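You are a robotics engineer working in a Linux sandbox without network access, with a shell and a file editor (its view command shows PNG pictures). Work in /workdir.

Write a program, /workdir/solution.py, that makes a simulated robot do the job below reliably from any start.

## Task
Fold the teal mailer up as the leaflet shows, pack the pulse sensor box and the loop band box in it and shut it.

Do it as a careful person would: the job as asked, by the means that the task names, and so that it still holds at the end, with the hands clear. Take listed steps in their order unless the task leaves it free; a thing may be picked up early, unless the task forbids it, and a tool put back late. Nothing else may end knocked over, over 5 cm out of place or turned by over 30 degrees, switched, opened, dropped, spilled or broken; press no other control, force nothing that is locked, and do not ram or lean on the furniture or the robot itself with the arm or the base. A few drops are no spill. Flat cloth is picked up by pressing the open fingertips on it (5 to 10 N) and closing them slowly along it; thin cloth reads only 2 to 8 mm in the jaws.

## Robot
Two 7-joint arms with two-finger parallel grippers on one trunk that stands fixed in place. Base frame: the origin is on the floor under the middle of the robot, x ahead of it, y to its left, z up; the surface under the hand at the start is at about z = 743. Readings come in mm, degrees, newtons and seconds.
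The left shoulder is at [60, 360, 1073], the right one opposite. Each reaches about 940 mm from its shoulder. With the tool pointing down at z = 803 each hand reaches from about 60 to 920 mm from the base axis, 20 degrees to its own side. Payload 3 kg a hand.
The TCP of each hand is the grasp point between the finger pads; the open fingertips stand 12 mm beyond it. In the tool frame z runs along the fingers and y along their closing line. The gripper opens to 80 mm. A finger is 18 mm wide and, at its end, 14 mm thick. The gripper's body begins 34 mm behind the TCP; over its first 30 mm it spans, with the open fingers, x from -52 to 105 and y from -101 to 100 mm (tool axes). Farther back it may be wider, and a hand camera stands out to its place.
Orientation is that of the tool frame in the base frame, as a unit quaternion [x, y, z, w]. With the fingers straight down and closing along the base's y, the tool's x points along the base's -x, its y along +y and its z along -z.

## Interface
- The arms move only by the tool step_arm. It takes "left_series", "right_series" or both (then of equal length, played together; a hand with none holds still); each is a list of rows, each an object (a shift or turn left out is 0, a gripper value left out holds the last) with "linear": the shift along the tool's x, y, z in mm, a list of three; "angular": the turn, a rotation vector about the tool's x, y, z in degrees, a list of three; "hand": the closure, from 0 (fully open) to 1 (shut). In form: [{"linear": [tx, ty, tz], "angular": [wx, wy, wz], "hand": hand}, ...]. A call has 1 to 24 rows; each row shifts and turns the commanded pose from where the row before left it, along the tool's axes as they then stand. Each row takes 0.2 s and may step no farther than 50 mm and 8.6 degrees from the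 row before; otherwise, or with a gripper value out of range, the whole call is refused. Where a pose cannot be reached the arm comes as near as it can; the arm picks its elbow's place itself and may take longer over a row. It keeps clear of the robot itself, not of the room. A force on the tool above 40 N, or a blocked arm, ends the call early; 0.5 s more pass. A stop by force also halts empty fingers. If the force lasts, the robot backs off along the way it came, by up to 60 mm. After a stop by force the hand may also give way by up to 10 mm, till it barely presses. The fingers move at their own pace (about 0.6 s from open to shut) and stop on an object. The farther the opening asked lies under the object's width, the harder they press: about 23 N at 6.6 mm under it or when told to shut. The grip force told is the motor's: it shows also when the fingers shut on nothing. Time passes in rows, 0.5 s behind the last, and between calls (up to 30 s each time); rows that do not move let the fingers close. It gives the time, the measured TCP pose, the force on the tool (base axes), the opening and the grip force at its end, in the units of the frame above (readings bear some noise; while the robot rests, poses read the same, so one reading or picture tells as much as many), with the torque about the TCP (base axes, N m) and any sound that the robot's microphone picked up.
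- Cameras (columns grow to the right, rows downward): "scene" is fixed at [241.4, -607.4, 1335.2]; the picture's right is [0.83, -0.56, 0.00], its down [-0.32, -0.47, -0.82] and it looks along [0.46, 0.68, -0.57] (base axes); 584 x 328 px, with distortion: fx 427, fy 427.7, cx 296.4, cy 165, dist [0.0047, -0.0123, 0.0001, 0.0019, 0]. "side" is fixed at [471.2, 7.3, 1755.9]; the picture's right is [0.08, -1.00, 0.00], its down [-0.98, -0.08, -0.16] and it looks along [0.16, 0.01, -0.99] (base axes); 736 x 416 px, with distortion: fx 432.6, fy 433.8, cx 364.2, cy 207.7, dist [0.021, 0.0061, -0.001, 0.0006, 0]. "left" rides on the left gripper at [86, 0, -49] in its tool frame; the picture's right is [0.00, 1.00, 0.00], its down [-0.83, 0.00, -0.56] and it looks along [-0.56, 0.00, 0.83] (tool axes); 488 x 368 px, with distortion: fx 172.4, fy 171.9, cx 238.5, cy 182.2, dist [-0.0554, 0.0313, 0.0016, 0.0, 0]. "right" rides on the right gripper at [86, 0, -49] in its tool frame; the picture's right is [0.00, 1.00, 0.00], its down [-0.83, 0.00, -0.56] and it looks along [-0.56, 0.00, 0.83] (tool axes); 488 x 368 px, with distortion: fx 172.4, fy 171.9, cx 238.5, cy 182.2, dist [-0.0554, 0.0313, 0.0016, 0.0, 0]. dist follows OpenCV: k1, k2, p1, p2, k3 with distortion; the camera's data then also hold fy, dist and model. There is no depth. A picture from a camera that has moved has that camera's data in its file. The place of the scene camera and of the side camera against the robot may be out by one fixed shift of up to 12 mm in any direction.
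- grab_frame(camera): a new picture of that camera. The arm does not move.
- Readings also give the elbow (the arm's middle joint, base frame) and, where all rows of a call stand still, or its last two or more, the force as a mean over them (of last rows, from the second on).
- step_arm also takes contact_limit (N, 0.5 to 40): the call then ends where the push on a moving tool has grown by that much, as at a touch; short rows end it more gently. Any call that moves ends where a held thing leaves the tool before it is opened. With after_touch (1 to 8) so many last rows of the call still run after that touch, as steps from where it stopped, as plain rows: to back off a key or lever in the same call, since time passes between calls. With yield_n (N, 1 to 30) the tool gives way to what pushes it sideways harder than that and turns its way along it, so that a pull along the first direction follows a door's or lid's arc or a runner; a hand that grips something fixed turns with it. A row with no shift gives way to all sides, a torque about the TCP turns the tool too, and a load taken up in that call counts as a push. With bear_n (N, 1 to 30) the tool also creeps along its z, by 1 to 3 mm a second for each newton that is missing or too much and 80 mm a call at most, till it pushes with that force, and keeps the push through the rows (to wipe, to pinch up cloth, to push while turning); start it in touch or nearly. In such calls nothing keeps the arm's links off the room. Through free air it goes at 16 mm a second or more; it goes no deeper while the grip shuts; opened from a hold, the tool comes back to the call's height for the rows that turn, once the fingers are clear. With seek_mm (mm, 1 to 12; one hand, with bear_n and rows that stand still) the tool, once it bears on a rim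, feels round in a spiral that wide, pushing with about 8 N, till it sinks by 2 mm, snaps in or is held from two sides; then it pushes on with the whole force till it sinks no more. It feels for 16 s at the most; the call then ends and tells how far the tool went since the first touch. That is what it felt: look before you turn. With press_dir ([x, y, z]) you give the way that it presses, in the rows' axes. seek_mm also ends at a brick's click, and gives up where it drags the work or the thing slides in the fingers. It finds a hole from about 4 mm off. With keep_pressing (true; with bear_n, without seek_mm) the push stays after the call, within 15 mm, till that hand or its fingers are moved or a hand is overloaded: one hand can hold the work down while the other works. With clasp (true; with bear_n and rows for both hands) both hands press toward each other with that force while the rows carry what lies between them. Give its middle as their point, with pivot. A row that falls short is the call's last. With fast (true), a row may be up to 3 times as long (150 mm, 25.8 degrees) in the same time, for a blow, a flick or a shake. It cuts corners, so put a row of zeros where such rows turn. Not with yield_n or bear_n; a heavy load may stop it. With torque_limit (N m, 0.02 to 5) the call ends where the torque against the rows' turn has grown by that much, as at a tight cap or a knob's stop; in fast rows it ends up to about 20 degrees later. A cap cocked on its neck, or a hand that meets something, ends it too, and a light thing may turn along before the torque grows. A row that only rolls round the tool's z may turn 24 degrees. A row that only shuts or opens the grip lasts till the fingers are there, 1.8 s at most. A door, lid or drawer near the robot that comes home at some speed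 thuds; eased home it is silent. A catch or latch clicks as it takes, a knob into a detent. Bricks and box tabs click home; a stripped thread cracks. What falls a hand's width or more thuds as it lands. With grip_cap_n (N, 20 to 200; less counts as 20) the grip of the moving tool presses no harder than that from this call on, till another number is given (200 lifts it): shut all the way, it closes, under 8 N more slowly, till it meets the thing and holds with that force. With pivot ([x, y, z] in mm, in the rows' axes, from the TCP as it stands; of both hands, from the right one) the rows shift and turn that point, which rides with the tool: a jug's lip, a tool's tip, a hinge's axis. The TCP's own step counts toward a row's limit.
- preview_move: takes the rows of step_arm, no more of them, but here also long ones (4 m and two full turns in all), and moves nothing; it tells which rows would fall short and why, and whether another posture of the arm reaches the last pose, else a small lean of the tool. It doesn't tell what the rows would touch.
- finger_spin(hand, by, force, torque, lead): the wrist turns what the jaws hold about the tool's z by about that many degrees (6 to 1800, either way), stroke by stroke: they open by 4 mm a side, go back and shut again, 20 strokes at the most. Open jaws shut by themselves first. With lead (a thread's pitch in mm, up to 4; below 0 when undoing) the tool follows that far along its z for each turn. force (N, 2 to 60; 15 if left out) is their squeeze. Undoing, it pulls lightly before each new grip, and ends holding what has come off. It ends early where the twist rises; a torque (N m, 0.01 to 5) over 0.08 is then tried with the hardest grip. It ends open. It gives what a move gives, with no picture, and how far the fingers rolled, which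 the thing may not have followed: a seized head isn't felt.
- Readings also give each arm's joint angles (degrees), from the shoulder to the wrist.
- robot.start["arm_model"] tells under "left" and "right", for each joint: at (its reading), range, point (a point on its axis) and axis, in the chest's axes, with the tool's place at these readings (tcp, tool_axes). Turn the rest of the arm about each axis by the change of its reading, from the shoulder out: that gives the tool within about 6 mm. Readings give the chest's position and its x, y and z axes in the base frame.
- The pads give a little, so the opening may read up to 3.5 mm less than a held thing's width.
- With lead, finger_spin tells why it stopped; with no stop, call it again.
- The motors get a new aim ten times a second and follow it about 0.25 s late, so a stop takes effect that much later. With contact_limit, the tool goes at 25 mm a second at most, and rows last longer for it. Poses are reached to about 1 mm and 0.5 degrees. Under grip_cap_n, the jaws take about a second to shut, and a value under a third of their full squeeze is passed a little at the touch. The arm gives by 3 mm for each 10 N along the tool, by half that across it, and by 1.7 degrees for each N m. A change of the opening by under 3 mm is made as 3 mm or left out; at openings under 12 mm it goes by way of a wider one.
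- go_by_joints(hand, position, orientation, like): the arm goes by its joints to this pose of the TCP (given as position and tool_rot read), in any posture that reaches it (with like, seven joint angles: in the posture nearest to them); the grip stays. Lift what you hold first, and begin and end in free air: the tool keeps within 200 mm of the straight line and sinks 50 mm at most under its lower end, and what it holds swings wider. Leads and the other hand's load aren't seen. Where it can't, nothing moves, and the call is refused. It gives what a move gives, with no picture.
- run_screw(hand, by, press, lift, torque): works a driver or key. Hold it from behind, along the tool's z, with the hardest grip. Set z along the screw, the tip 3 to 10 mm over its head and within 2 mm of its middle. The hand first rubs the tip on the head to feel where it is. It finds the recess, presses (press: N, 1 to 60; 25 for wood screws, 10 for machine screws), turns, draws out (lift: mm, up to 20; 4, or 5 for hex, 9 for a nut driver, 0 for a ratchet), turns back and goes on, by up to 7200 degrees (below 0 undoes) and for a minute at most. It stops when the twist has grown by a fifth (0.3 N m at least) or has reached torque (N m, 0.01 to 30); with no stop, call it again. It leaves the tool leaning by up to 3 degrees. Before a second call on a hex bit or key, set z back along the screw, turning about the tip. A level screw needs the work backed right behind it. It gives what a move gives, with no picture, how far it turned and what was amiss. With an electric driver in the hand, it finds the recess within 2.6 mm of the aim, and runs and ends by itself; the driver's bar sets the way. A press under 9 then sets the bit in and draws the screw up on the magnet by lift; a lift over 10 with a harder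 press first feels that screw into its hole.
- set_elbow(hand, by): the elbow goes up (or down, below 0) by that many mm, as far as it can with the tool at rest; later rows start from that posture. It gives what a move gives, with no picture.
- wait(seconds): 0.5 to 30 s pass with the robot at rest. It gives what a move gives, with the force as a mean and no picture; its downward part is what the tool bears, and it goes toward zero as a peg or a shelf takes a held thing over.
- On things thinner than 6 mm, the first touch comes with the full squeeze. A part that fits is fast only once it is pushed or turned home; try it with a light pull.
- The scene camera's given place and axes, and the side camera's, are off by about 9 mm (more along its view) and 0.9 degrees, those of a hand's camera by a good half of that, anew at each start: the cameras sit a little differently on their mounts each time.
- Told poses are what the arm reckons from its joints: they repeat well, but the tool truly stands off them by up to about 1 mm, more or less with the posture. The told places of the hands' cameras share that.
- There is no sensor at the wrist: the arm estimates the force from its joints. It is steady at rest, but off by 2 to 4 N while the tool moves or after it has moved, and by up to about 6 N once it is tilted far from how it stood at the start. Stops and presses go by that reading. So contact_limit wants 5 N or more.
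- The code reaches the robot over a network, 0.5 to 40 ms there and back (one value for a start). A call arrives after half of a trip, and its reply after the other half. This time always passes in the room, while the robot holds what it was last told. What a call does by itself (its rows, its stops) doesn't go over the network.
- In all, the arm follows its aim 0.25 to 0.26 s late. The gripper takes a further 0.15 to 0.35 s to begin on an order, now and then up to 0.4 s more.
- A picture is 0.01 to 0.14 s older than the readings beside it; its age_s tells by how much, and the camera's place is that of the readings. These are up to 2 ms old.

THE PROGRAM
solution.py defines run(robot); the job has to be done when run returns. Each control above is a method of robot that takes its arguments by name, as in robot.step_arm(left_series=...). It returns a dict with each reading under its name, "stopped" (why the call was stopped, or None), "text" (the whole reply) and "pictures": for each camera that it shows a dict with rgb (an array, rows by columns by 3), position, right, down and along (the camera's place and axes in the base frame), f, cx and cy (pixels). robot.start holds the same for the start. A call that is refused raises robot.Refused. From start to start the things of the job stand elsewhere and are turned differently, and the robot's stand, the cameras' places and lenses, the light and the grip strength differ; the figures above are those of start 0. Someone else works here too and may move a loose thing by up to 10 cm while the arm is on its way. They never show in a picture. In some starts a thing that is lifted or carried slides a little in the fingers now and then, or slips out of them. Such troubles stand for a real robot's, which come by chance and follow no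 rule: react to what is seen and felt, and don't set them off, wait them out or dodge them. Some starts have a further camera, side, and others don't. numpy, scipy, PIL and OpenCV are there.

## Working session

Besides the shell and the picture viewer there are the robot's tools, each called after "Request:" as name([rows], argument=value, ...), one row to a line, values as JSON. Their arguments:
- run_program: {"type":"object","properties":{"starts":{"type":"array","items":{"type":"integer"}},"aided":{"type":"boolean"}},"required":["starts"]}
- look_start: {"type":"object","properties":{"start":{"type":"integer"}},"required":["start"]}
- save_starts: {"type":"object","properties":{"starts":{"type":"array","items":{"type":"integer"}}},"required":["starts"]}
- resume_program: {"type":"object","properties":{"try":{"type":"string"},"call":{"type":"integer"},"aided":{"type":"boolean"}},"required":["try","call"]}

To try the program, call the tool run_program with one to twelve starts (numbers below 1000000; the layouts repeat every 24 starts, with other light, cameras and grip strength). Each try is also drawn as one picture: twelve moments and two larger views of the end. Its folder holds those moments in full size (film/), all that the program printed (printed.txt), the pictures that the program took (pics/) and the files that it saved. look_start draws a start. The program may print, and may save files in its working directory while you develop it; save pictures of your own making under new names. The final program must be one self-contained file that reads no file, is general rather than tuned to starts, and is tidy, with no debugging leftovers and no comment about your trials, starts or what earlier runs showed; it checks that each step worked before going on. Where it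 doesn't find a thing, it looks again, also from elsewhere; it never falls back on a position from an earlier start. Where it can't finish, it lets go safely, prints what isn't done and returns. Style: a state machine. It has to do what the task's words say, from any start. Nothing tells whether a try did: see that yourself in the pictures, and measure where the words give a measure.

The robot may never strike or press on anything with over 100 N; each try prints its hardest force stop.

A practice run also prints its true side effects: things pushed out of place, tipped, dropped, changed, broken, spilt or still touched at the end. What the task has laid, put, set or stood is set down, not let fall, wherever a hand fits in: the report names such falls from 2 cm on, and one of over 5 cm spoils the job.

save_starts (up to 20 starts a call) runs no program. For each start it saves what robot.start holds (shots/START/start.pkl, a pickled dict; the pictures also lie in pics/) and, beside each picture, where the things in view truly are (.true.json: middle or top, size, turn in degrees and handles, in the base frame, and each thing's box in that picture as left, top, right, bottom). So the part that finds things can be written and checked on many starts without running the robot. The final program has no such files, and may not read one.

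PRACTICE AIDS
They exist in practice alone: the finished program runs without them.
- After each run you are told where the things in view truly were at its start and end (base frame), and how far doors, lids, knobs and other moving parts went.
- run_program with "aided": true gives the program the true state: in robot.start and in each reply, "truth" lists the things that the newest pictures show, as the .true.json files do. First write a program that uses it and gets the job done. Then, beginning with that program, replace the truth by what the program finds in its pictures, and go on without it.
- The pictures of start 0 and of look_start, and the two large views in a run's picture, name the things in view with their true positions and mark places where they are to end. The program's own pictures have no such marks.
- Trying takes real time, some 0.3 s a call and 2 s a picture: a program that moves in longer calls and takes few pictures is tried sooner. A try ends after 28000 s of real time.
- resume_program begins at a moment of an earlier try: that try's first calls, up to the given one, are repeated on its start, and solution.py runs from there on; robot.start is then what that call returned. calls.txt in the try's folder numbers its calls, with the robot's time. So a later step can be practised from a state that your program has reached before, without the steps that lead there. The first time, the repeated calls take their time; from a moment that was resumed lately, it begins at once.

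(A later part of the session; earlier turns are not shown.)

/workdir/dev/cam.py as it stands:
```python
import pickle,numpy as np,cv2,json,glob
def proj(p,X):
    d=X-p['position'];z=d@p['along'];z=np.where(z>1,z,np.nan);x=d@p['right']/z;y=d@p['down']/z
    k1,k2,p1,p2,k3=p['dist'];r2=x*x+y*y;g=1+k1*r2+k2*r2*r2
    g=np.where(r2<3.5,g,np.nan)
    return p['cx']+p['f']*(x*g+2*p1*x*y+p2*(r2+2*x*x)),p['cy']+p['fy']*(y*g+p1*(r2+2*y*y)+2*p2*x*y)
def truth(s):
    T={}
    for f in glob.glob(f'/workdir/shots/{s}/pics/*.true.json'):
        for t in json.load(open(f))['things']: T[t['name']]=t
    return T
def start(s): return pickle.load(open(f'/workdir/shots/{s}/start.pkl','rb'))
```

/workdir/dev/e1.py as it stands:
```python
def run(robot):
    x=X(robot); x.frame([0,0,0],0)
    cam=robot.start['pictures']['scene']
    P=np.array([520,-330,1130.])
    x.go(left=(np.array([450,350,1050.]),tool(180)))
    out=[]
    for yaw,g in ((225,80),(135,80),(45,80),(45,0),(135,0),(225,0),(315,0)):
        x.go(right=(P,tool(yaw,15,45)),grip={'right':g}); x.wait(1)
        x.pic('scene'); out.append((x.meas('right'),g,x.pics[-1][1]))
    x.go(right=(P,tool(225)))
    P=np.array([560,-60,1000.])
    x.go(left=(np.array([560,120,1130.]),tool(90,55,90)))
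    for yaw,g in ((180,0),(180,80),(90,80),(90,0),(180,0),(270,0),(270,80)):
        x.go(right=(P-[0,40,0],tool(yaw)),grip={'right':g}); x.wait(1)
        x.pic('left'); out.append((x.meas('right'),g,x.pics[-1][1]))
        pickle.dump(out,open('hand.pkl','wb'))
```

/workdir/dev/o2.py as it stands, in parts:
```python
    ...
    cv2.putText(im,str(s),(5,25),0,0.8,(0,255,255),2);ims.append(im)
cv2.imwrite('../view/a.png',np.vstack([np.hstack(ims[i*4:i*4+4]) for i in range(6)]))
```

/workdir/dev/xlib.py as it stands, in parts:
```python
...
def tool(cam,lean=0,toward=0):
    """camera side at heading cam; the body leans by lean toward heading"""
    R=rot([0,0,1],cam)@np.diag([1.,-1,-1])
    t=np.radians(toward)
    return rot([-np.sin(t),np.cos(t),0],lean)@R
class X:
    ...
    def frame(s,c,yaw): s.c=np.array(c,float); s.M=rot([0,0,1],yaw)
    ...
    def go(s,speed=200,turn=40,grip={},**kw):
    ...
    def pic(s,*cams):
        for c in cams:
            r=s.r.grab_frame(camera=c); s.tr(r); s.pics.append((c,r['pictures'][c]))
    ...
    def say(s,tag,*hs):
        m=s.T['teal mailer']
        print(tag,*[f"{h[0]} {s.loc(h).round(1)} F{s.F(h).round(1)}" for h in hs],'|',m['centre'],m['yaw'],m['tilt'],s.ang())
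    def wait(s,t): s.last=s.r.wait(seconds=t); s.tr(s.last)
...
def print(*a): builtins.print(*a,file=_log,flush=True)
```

View /workdir/view/a.png

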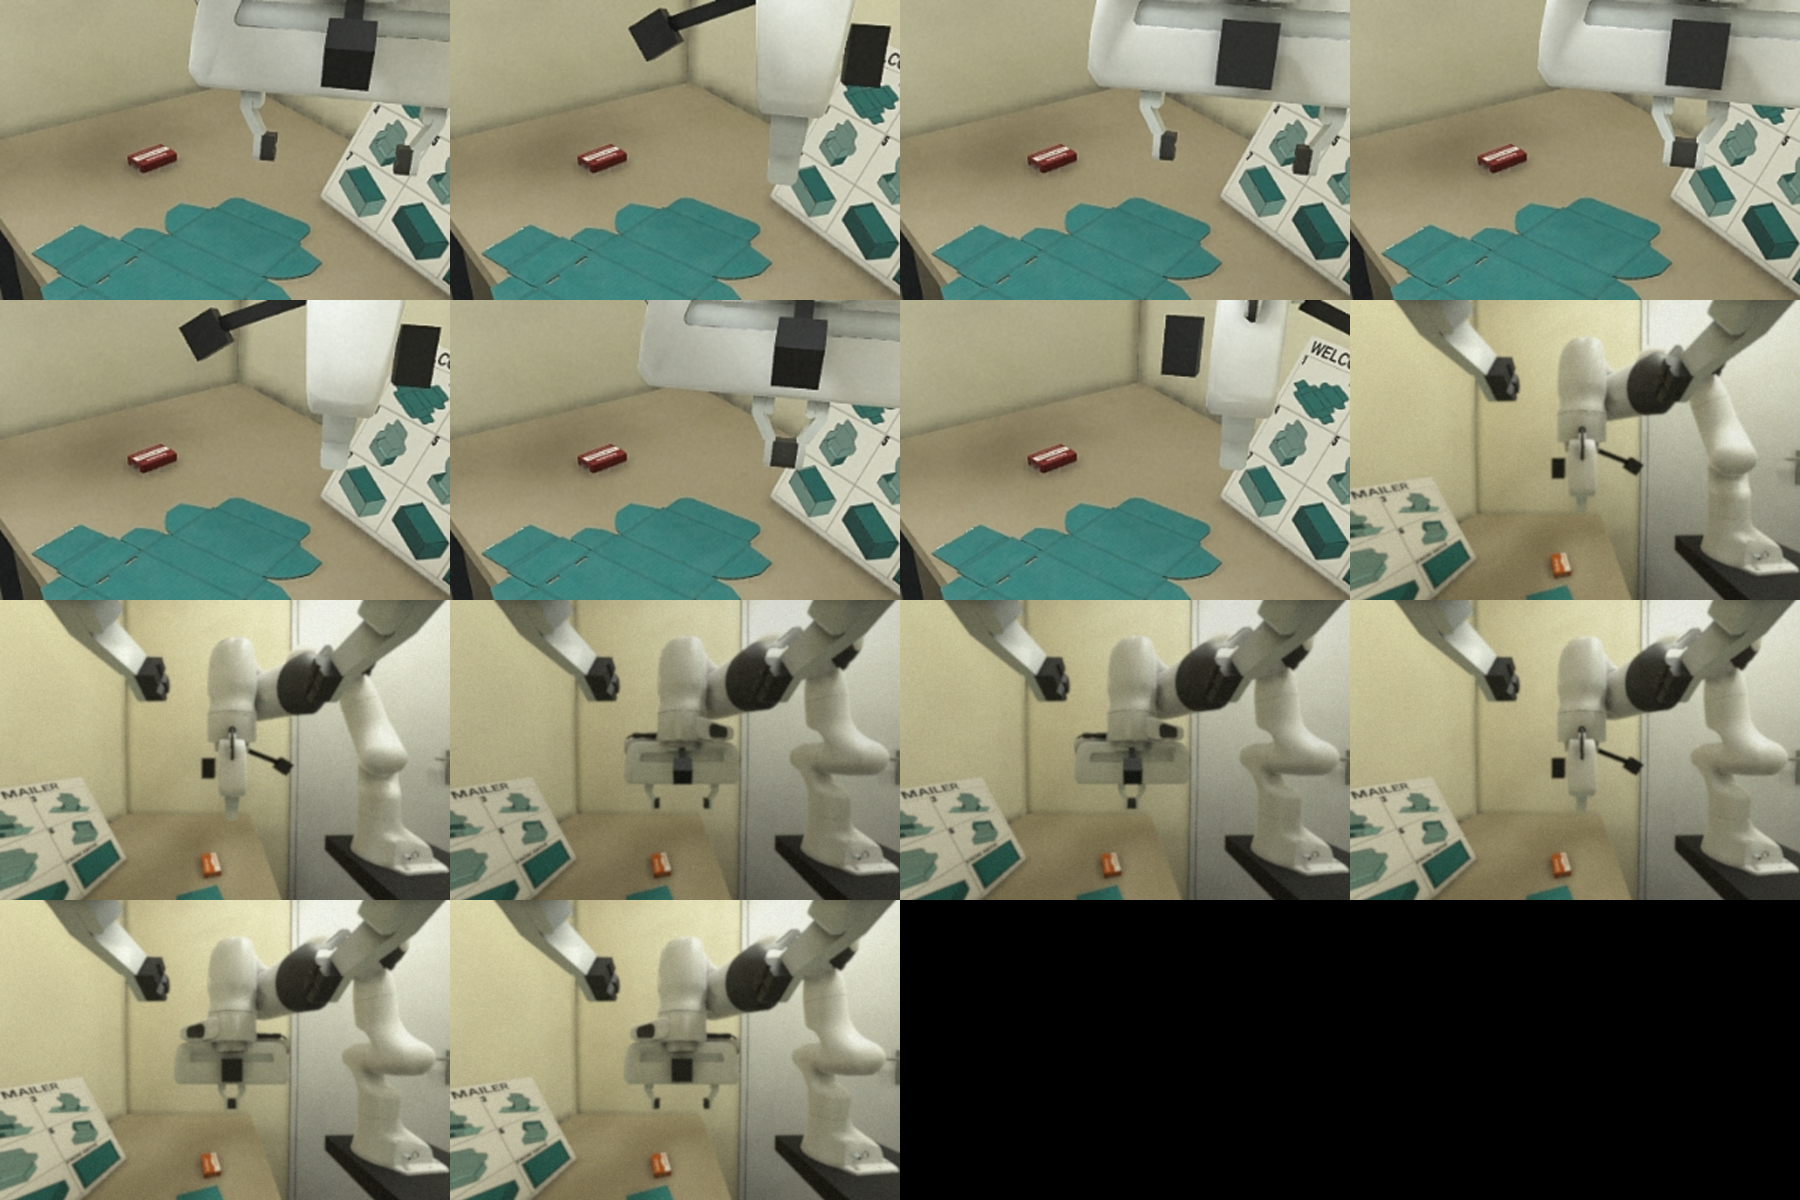

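```bash
cd /workdir; cat > dev/handv.py <<'E'
from cam import *
D=pickle.load(open('../runs/013_start0/hand.pkl','rb'))
def view(i,ax,lo,hi,z0,z1,S,step):
    (p,R),g,pic=D[i]
    A,Z=np.meshgrid(np.arange(lo*S,hi*S)/S,np.arange(z0*S,z1*S)/S)
    X=p+A[...,None]*R[:,ax]+Z[...,None]*R[:,2]
    x,y=proj(pic,X)
    im=cv2.remap(pic['rgb'][...,::-1].copy(),x.astype('f'),y.astype('f'),cv2.INTER_CUBIC)
    o=im.copy()
    for a in range(-300,300,step):
        c=int((a-lo)*S);cv2.line(o,(c,0),(c,9999),(0,0,255),1);cv2.putText(o,str(a),(c+1,10),0,.35,(0,0,255))
        c=int((a-z0)*S);cv2.line(o,(0,c),(9999,c),(0,0,255),1);cv2.putText(o,str(a),(1,c-1),0,.35,(0,0,255))
    return cv2.addWeighted(im,.4,o,.6,0)
top=np.hstack([view(4,0,-70,120,-100,20,3.5,10),view(3,1,-120,120,-100,20,3.5,10)])
bot=np.hstack([view(7,0,-100,200,-340,20,2,20),view(12,1,-200,200,-340,20,2,20)])
W=max(top.shape[1],bot.shape[1]);pad=lambda i:np.pad(i,((0,0),(0,W-i.shape[1]),(0,0)))
cv2.imwrite('../view/a.png',np.vstack([pad(top),pad(bot)]))
E
cd dev; python3 handv.py; python3 - <<'E'
import os
for gl in('egl','osmesa'):
    print(gl,os.popen(f'''MUJOCO_GL={gl} python3 -c "
import mujoco
m=mujoco.MjModel.from_xml_string('<mujoco/>');r=mujoco.Renderer(m,100,100);print('ok')" 2>&1 | tail -1''').read())
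E
which gcc g++ cc
```

```text
egl AttributeError: 'NoneType' object has no attribute 'eglQueryString'

osmesa AttributeError: 'NoneType' object has no attribute 'glGetError'
which: no gcc in (/usr/local/sbin:/usr/local/bin:/usr/sbin:/usr/bin:/sbin:/bin)
which: no g++ in (/usr/local/sbin:/usr/local/bin:/usr/sbin:/usr/bin:/sbin:/bin)
which: no cc in (/usr/local/sbin:/usr/local/bin:/usr/sbin:/usr/bin:/sbin:/bin)
```

View /workdir/view/a.png

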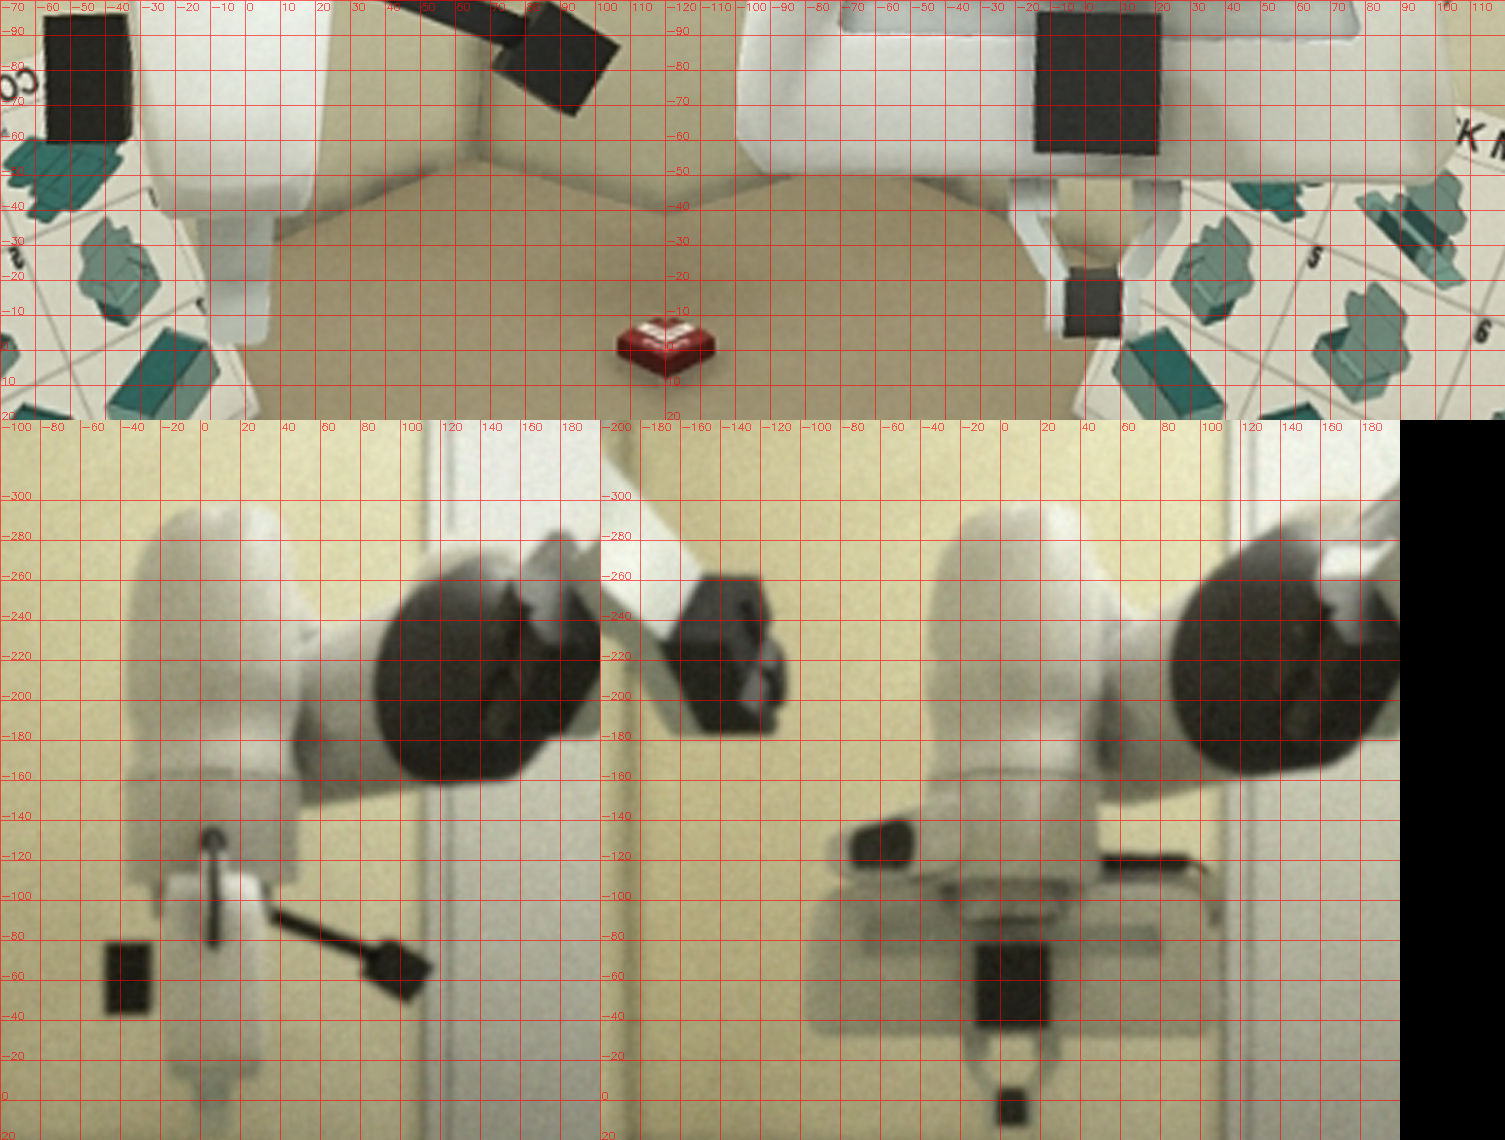

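```bash
cd /workdir
python3 - <<'E'
s='''
def run(robot):
    x=X(robot); Z=732
    def fr():
        m=x.T['teal mailer']; x.frame([*m['centre'][:2],Z],m['yaw'])
    fr()
    RL=RR=tool(-90)
    x.go(left=x.W([-190,70,30],RL),right=x.W([190,70,30],RR),grip={'left':0,'right':0})
    x.go(left=x.W([-190,70,1.2],RL),right=x.W([190,70,1.2],RR),speed=40)
    x.go(left=x.W([-190,-8,1.2],RL),right=x.W([190,-8,1.2],RR),speed=40); x.say('pushed','left','right')
    x.go(left=x.W([-190,-5,60],RL),right=x.W([190,-5,60],RR))
    fr()
    def at(a,r=50,lean=None):
        return x.W([35,-56.4-r*np.cos(np.radians(a)),1.5+r*np.sin(np.radians(a))],tool(0,min(60,90-a),-90),(0,0,0))
    x.go(left=x.W([-280,-40,160],tool(180,20,180)),right=x.W([35,-150,120],tool(0,20,-90)),grip={'left':80,'right':30})
    x.go(right=at(0,90))
    x.go(right=at(0),speed=50)
    for a,g in((10,20),(24,12)):
        x.go(right=at(a),grip={'right':g},speed=20)
    x.go(grip={'right':0});x.wait(1)
    x.go(right=[at(b) for b in np.linspace(24,110,14)[1:]],speed=100); x.say('110','right')
    x.go(right=[at(b) for b in np.linspace(110,60,8)[1:]],speed=100)
    x.go(grip={'right':40}); x.say('free')
    x.go(right=at(60,100)); fr()
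    x.go(right=x.W([0,-110,60],RR),left=x.W([-100,170,100],tool(180)),grip={'right':80})
    x.go(left=x.W([0,190,30],tool(90)))
    x.go(left=x.W([0,190,-3],tool(90)),right=x.W([0,-110,35],RR),speed=30); x.say('hold','left')
    def pa(a,r=45): 
        a=np.radians(a); return x.W([0,-56.4-r*np.cos(a)-1.5*np.sin(a),1.5+r*np.sin(a)-1.5*np.cos(a)+.8],tool(-90,15,-90),(-9,0,12))
    for a,t in((150,0),(150,10),(150,30),(165,10),(176,10)):
        x.go(right=[pa(b) for b in np.linspace(60,a,8)],speed=60); x.say(f'to {a} {t}','right')
        if t:x.wait(t); x.say('held','right')
        x.go(right=[pa(b) for b in np.linspace(a,55,8)],speed=60); x.say('free','right')
    x.go(right=[x.W([0,-100,80],RR),x.W([0,-20,80],RR),x.W([0,-20,30],RR)])
    for v in (-70,-90):
        x.go(right=x.W([0,v,30],RR),speed=40); x.say('out','right')
        x.go(right=x.W([0,-20,30],RR),speed=40); x.say('free','right')
    x.pic('scene','side')
'''
open('dev/e1.py','w').write(s)
E
cat dev/xlib.py dev/e1.py > solution.py
```

```text
(no output)
```

Request:
run_program(starts=[11], aided=true)

```text
start 11: the program ran to its end; ended at 106 s after 34 calls; force stops 1, the hardest at 40 N; side effects: member box lid is still touched; member box front is still touched; picture: runs/014_start11/film.png
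truly, at the start (base frame, mm): teal mailer middle [584.0, 38.0, 733.0], turned -91.0 degrees; pulse sensor box middle [731.0, 289.0, 741.0], turned -118.0 degrees; teal mailer inside top [588.0, 38.0, 735.0], turned -91.0 degrees; loop band box middle [602.0, -280.0, 740.0], turned 21.0 degrees; teal mailer left inner wall middle [586.0, 234.0, 733.0], turned to 0.0 degrees (shut 90.0, open 0.0); teal mailer right inner wall middle [581.0, -158.0, 733.0], turned to 0.0 degrees (shut 90.0, open 0.0); teal mailer left front ear middle [500.0, 159.0, 733.0], turned to -0.0 degrees (shut 90.0, open 0.0); teal mailer left wall top middle [586.0, 201.0, 733.0], turned to 0.0 degrees (shut 90.0, open 0.0); teal mailer left outer wall middle [585.0, 167.0, 733.0], turned to -0.0 degrees (shut 90.0, open 0.0); teal mailer right wall top middle [582.0, -125.0, 733.0], turned to 0.0 degrees (shut 90.0, open 0.0); teal mailer right outer wall middle [582.0, -91.0, 733.0], turned to -0.0 degrees (shut 90.0, open 0.0); teal mailer right back ear middle [668.0, -83.0, 733.0], turned to 0.0 degrees (shut 90.0, open 0.0); teal mailer left back ear middle [671.0, 157.0, 733.0], turned to 0.0 degrees (shut 90.0, open 0.0); teal mailer right lid wing middle [756.0, -74.0, 733.0], turned to 0.0 degrees (shut 90.0, open 0.0); teal mailer right front ear middle [497.0, -81.0, 733.0], turned to -0.0 degrees (shut 90.0, open 0.0); teal mailer front wall middle [497.0, 39.0, 733.0], turned to 0.0 degrees (shut 90.0, open 0.0)
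truly, at the end (base frame, mm): teal mailer middle [569.0, 41.0, 734.0], turned -91.0 degrees; pulse sensor box middle [731.0, 289.0, 741.0], turned -118.0 degrees; teal mailer inside top [573.0, 41.0, 736.0], turned -91.0 degrees; loop band box middle [602.0, -280.0, 740.0], turned 21.0 degrees; teal mailer front wall middle [502.0, 42.0, 764.0], turned to 69.2 degrees (shut 90.0, open 0.0); teal mailer lid middle [741.0, 38.0, 733.0], turned to 0.2 degrees (shut 90.0, open 0.0); teal mailer back wall middle [656.0, 40.0, 733.0], turned to 0.7 degrees (shut 90.0, open 0.0); teal mailer right lid wing middle [740.0, -71.0, 733.0], turned to 0.1 degrees (shut 90.0, open 0.0); teal mailer tuck flap middle [823.0, 37.0, 733.0], turned to 0.1 degrees (shut 90.0, open 0.0); teal mailer right front ear middle [501.0, -78.0, 763.0], turned to 0.0 degrees (shut 90.0, open 0.0); teal mailer left lid wing middle [744.0, 148.0, 733.0], turned to 0.1 degrees (shut 90.0, open 0.0); teal mailer left front ear middle [504.0, 162.0, 763.0], turned to 0.0 degrees (shut 90.0, open 0.0); teal mailer right back ear middle [653.0, -80.0, 733.0], turned to 0.1 degrees (shut 90.0, open 0.0); teal mailer left back ear middle [657.0, 159.0, 733.0], turned to 0.1 degrees (shut 90.0, open 0.0); teal mailer right outer wall middle [567.0, -88.0, 734.0], turned to 0.0 degrees (shut 90.0, open 0.0); teal mailer left outer wall middle [571.0, 170.0, 734.0], turned to 0.0 degrees (shut 90.0, open 0.0)
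truly, parts that move: teal mailer left inner wall turns from 90 (shut) to 0 (open) degrees: 0 at the start, 0 to 0 on the way, 0 at the end; teal mailer right inner wall turns from 90 (shut) to 0 (open) degrees: 0 at the start, 0 to 0 on the way, 0 at the end; teal mailer left front ear turns from 90 (shut) to 0 (open) degrees: -0 at the start, -0 to -0 on the way, 0 at the end; teal mailer left wall top turns from 90 (shut) to 0 (open) degrees: 0 at the start, 0 to 0 on the way, -0 at the end; teal mailer left outer wall turns from 90 (shut) to 0 (open) degrees: -0 at the start, -0.2 to 0.2 on the way, 0 at the end; teal mailer right wall top turns from 90 (shut) to 0 (open) degrees: 0 at the start, 0 to 0 on the way, -0 at the end; teal mailer right outer wall turns from 90 (shut) to 0 (open) degrees: -0 at the start, -0.3 to 0.5 on the way, 0 at the end; teal mailer right back ear turns from 90 (shut) to 0 (open) degrees: 0 at the start, 0 to 0.1 on the way, 0.1 at the end
```

```bash
cd /workdir; dev/log
```

```text
/workdir/runs/014_start11
pushed l [-189.6   -7.7   13.4] F[0.7 1.2 0. ] r [190.5  -8.3  13.5] F[ 0.8  0.6 -1.5] | [514.0, 39.0, 733.0] -91.0 0 
110 r [ 35.1 -38.6  49.3] F[ 0.4 -1.   2.1] | [515.0, 39.0, 733.0] -91.0 0 front wall=109
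free | [516.0, 39.0, 733.0] -91.0 0 front wall=54
hold l [  1.4 191.4  14.7] F[ 0.  -2.2 11.2] | [517.0, 38.0, 733.0] -91.0 0 front wall=53
to 150 0 r [ -1.1 -33.1  35.8] F[  0.8 -11.6   0.1] | [551.0, 39.0, 749.0] -90.0 12 front wall=74 back wall=8 lid=4
free r [  0.1 -94.7  48. ] F[ 1.8  2.  -0.5] | [548.0, 39.0, 733.0] -90.0 0 front wall=53
to 150 10 r [ -0.4 -32.7  34.8] F[ 2.7 -9.   1.1] | [555.0, 40.0, 739.0] -91.0 5 front wall=75 back wall=4 lid=1
held r [ -0.4 -32.6  34.8] F[ 2.4 -8.9  1.1] | [555.0, 40.0, 739.0] -91.0 5 front wall=75 back wall=4 lid=1
free r [  0.8 -94.6  47.9] F[ 2.7  2.2 -1.7] | [554.0, 40.0, 733.0] -91.0 0 front wall=53
to 150 30 r [ -0.1 -32.6  34.8] F[ 0.2 -8.1  0.2] | [555.0, 41.0, 739.0] -91.0 5 front wall=74 back wall=3 lid=2
held r [ -0.1 -32.5  34.9] F[-0.1 -7.8 -0.1] | [556.0, 41.0, 739.0] -91.0 5 front wall=74 back wall=3 lid=2
free r [  0.8 -94.5  48.3] F[ 1.   0.3 -2.4] | [555.0, 41.0, 733.0] -91.0 0 front wall=53
to 165 10 r [ -0.6 -26.7  24.6] F[ 1.2 -6.5 -0.1] | [562.0, 41.0, 733.0] -91.0 0 front wall=78
held r [ -0.5 -26.7  24.6] F[ 1.1 -6.3 -0.5] | [562.0, 41.0, 733.0] -91.0 0 front wall=78
free r [  0.2 -94.8  48.7] F[ 1.6  1.4 -4.6] | [561.0, 41.0, 733.0] -91.0 0 front wall=53
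  ! stops so far: 1, the hardest at 40 N | stopped in row 15 (right hand): the force on the tool passed its limit at 40 N (the readings are from after the stop); the commanded pose is now the measured one
ABORT l [  0.5 193.4  14.8] F[1.4 0.6 1.1] r [ -0.  -27.2  24.1] F[-0.6  1.9 -1.1] | [568.0, 41.0, 734.0] -91.0 1 front wall=70
[4.1, 63.4, 30.3, 76.5, -36.6, 49.6, -136.4] [52.0, 37.1, -9.6, 122.4, -24.4, 11.6, 69.2]
```

```bash
cd /workdir && ls && cat dev/xlib.py && cat dev/e1.py
```

```text
dev
pics
runs
shots
solution.py
start0
view
import numpy as np, pickle, time
from scipy.spatial.transform import Rotation as Rot
HANDS=('left','right')
np.set_printoptions(suppress=True,linewidth=200)
def rot(axis,deg):
    a=np.array(axis,float); return Rot.from_rotvec(a/np.linalg.norm(a)*np.radians(deg)).as_matrix()
def tool(cam,lean=0,toward=0):
    """camera side at heading cam; the body leans by lean toward heading"""
    R=rot([0,0,1],cam)@np.diag([1.,-1,-1])
    t=np.radians(toward)
    return rot([-np.sin(t),np.cos(t),0],lean)@R
class X:
    def __init__(s,robot):
        s.r=robot; s.last=robot.start; s.T={}; s.pics=[]
        s.cmd={h:s.meas(h) for h in HANDS}; s.tr(robot.start)
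    def tr(s,r):
        for t in r.get('truth') or []: s.T[t['name'].replace('teal mailer ','')]=t
    def meas(s,h): return np.array(s.last[h+'_position'],float),Rot.from_quat(s.last[h+'_tool_rot']).as_matrix()
    def frame(s,c,yaw): s.c=np.array(c,float); s.M=rot([0,0,1],yaw)
    def loc(s,h): p,R=s.meas(h); return s.M.T@(p-s.c)
    def F(s,h): return s.M.T@np.array(s.last[h+'_force'])
    def W(s,p,R,tip=(0,0,12)):
        return s.c+s.M@(np.array(p,float)-R@np.array(tip,float)),s.M@R
    def go(s,speed=200,turn=40,grip={},**kw):
        paths={h:kw.pop(h) for h in HANDS if h in kw}
        paths={h:(p if isinstance(p,list) else [p]) for h,p in paths.items()}
        for h in grip:
            if h not in paths: paths[h]=[s.cmd[h]]
        m=max(map(len,paths.values()))
        rows={h:[] for h in paths}; cur=dict(s.cmd)
        for k in range(m):
            seg={}
            for h,P in paths.items():
                p,R=P[min(k,len(P)-1)]
                seg[h]=(p-cur[h][0],Rot.from_matrix(cur[h][1].T@R).as_rotvec(degrees=True),cur[h][1]); cur[h]=(p,R)
            n=int(max(1,*[np.ceil(max(np.linalg.norm(d)/(speed*.2),np.linalg.norm(rv)/(turn*.2))-1e-6) for d,rv,_ in seg.values()]))
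            for h,(d,rv,R0) in seg.items():
                for i in range(n):
                    Ri=R0@Rot.from_rotvec(rv*i/n,degrees=True).as_matrix()
                    row={'linear':(Ri.T@d/n).tolist(),'angular':(rv/n).tolist()}
                    if h in grip: row['hand']=1-grip[h]/80
                    rows[h].append(row)
        N=len(next(iter(rows.values())))
        for i in range(0,N,24):
            s.last=s.r.step_arm(**{h+'_series':r[i:i+24] for h,r in rows.items()},**kw); s.tr(s.last)
            ex=[l for l in s.last['text'].split('\n') if not l.startswith(('left_','right_','clock','chest')) and 'joints allow' not in l]
            if ex: print('  !',' | '.join(ex)[:300])
            if s.last['stopped'] or 'out of reach' in s.last['text'] or 'bear_n' in kw:
                for h in HANDS: s.cmd[h]=s.meas(h)
                if 'out of reach' in s.last['text'] or 'passed its limit' in s.last['text']:
                    s.say('ABORT',*HANDS); print(s.last['left_joint angles'],s.last['right_joint angles']); s.pic('scene','side','left','right'); raise SystemExit
                return False
        s.cmd.update(cur); return True
    def rel(s,h,d): return s.cmd[h][0]+s.M@np.array(d,float),s.cmd[h][1]
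    def pic(s,*cams):
        for c in cams:
            r=s.r.grab_frame(camera=c); s.tr(r); s.pics.append((c,r['pictures'][c]))
    def ang(s,*names): return ' '.join(f"{n}={s.T[n]['now']:.0f}" for n in (names or s.T) if n in s.T and 'now' in s.T[n] and (names or abs(s.T[n]['now'])>0.9))
    def say(s,tag,*hs):
        m=s.T['teal mailer']
        print(tag,*[f"{h[0]} {s.loc(h).round(1)} F{s.F(h).round(1)}" for h in hs],'|',m['centre'],m['yaw'],m['tilt'],s.ang())
    def wait(s,t): s.last=s.r.wait(seconds=t); s.tr(s.last)
import builtins
_log=open('log.txt','w')
def print(*a): builtins.print(*a,file=_log,flush=True)

def run(robot):
    x=X(robot); Z=732
    def fr():
        m=x.T['teal mailer']; x.frame([*m['centre'][:2],Z],m['yaw'])
    fr()
    RL=RR=tool(-90)
    x.go(left=x.W([-190,70,30],RL),right=x.W([190,70,30],RR),grip={'left':0,'right':0})
    x.go(left=x.W([-190,70,1.2],RL),right=x.W([190,70,1.2],RR),speed=40)
    x.go(left=x.W([-190,-8,1.2],RL),right=x.W([190,-8,1.2],RR),speed=40); x.say('pushed','left','right')
    x.go(left=x.W([-190,-5,60],RL),right=x.W([190,-5,60],RR))
    fr()
    def at(a,r=50,lean=None):
        return x.W([35,-56.4-r*np.cos(np.radians(a)),1.5+r*np.sin(np.radians(a))],tool(0,min(60,90-a),-90),(0,0,0))
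    x.go(left=x.W([-280,-40,160],tool(180,20,180)),right=x.W([35,-150,120],tool(0,20,-90)),grip={'left':80,'right':30})
    x.go(right=at(0,90))
    x.go(right=at(0),speed=50)
    for a,g in((10,20),(24,12)):
        x.go(right=at(a),grip={'right':g},speed=20)
    x.go(grip={'right':0});x.wait(1)
    x.go(right=[at(b) for b in np.linspace(24,110,14)[1:]],speed=100); x.say('110','right')
    x.go(right=[at(b) for b in np.linspace(110,60,8)[1:]],speed=100)
    x.go(grip={'right':40}); x.say('free')
    x.go(right=at(60,100)); fr()
    x.go(right=x.W([0,-110,60],RR),left=x.W([-100,170,100],tool(180)),grip={'right':80})
    x.go(left=x.W([0,190,30],tool(90)))
    x.go(left=x.W([0,190,-3],tool(90)),right=x.W([0,-110,35],RR),speed=30); x.say('hold','left')
    def pa(a,r=45): 
        a=np.radians(a); return x.W([0,-56.4-r*np.cos(a)-1.5*np.sin(a),1.5+r*np.sin(a)-1.5*np.cos(a)+.8],tool(-90,15,-90),(-9,0,12))
    for a,t in((150,0),(150,10),(150,30),(165,10),(176,10)):
        x.go(right=[pa(b) for b in np.linspace(60,a,8)],speed=60); x.say(f'to {a} {t}','right')
        if t:x.wait(t); x.say('held','right')
        x.go(right=[pa(b) for b in np.linspace(a,55,8)],speed=60); x.say('free','right')
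    x.go(right=[x.W([0,-100,80],RR),x.W([0,-20,80],RR),x.W([0,-20,30],RR)])
    for v in (-70,-90):
        x.go(right=x.W([0,v,30],RR),speed=40); x.say('out','right')
        x.go(right=x.W([0,-20,30],RR),speed=40); x.say('free','right')
    x.pic('scene','side')
```

View /workdir/start0/pics/000_side.png

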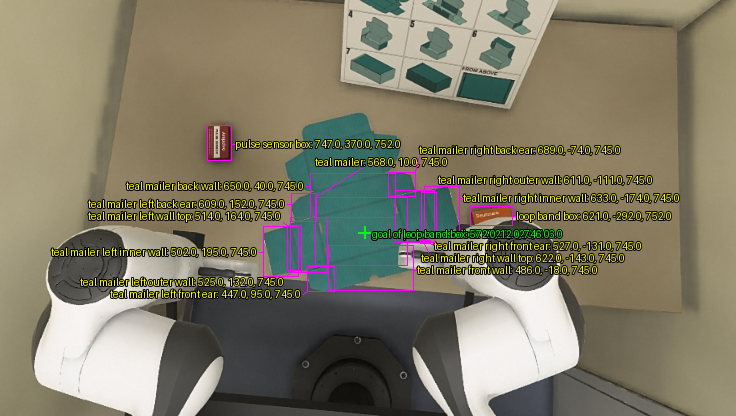

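```bash
cd /workdir && cat > dev/e1.py <<'EOF'

def run(robot):
    x=X(robot); Z=x.T['teal mailer']['centre'][2]-2
    print(x.T['teal mailer'],x.T['front wall'])
    def fr():
        m=x.T['teal mailer']; x.frame([*m['centre'][:2],Z],m['yaw'])
    fr()
    RL=RR=tool(-90)
    x.go(left=x.W([-190,70,30],RL),right=x.W([190,70,30],RR),grip={'left':0,'right':0})
    x.go(left=x.W([-190,70,1.2],RL),right=x.W([190,70,1.2],RR),speed=40)
    x.go(left=x.W([-190,-8,1.2],RL),right=x.W([190,-8,1.2],RR),speed=40); x.say('pushed','left','right')
    x.go(left=x.W([-190,-5,60],RL),right=x.W([190,-5,60],RR))
    fr()
    def at(a,r=50,lean=None):
        return x.W([60,-56.4-r*np.cos(np.radians(a)),1.5+r*np.sin(np.radians(a))],tool(0,min(60,90-a),-90),(0,0,0))
    x.go(left=x.W([-280,-40,160],tool(180,20,180)),right=x.W([60,-150,120],tool(0,20,-90)),grip={'left':0,'right':30})
    x.go(right=at(0,90))
    x.go(right=at(0),speed=50)
    for a,g in((10,20),(24,12)):
        x.go(right=at(a),grip={'right':g},speed=20)
    x.go(grip={'right':0});x.wait(1)
    x.go(right=[at(b) for b in np.linspace(24,125,14)[1:]],speed=100); x.say('125','right')
    fr()
    def pa(a,r=48,off=0): 
        a=np.radians(a); return x.W([-65,-56.4-r*np.cos(a)-(1.5+off)*np.sin(a),1.5+r*np.sin(a)-(1.5+off)*np.cos(a)],tool(180,25,180),(8.7,13.5,12))
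    x.go(left=pa(125,48,40)); x.go(left=pa(125,48,1),speed=50); x.say('left on','left')
    x.go(grip={'right':14}); x.wait(.5); x.say('opened','left')
    x.go(right=at(125,100)); x.go(right=x.W([200,0,150],tool(0))); x.say('away','left')
    b0=125
    for a,t in((140,0),(150,10),(160,10),(170,10),(178,10),(178,30)):
        x.go(left=[pa(b) for b in np.linspace(b0,a,6)[1:]],speed=60); x.say(f'to {a} {t}','left')
        if t:x.wait(t); x.say('held','left')
        b0=a
        if a>150:
            fr()
            x.go(left=[pa(b) for b in np.linspace(a,80,8)[1:]],speed=60); x.say('free','left'); b0=80; fr()
    x.pic('scene','side')
EOF
cat dev/xlib.py dev/e1.py > solution.py; cat dev/log
```

```text
#!/bin/bash
d=$(ls -dt /workdir/runs/* | head -1); echo $d; cat $d/log.txt
```

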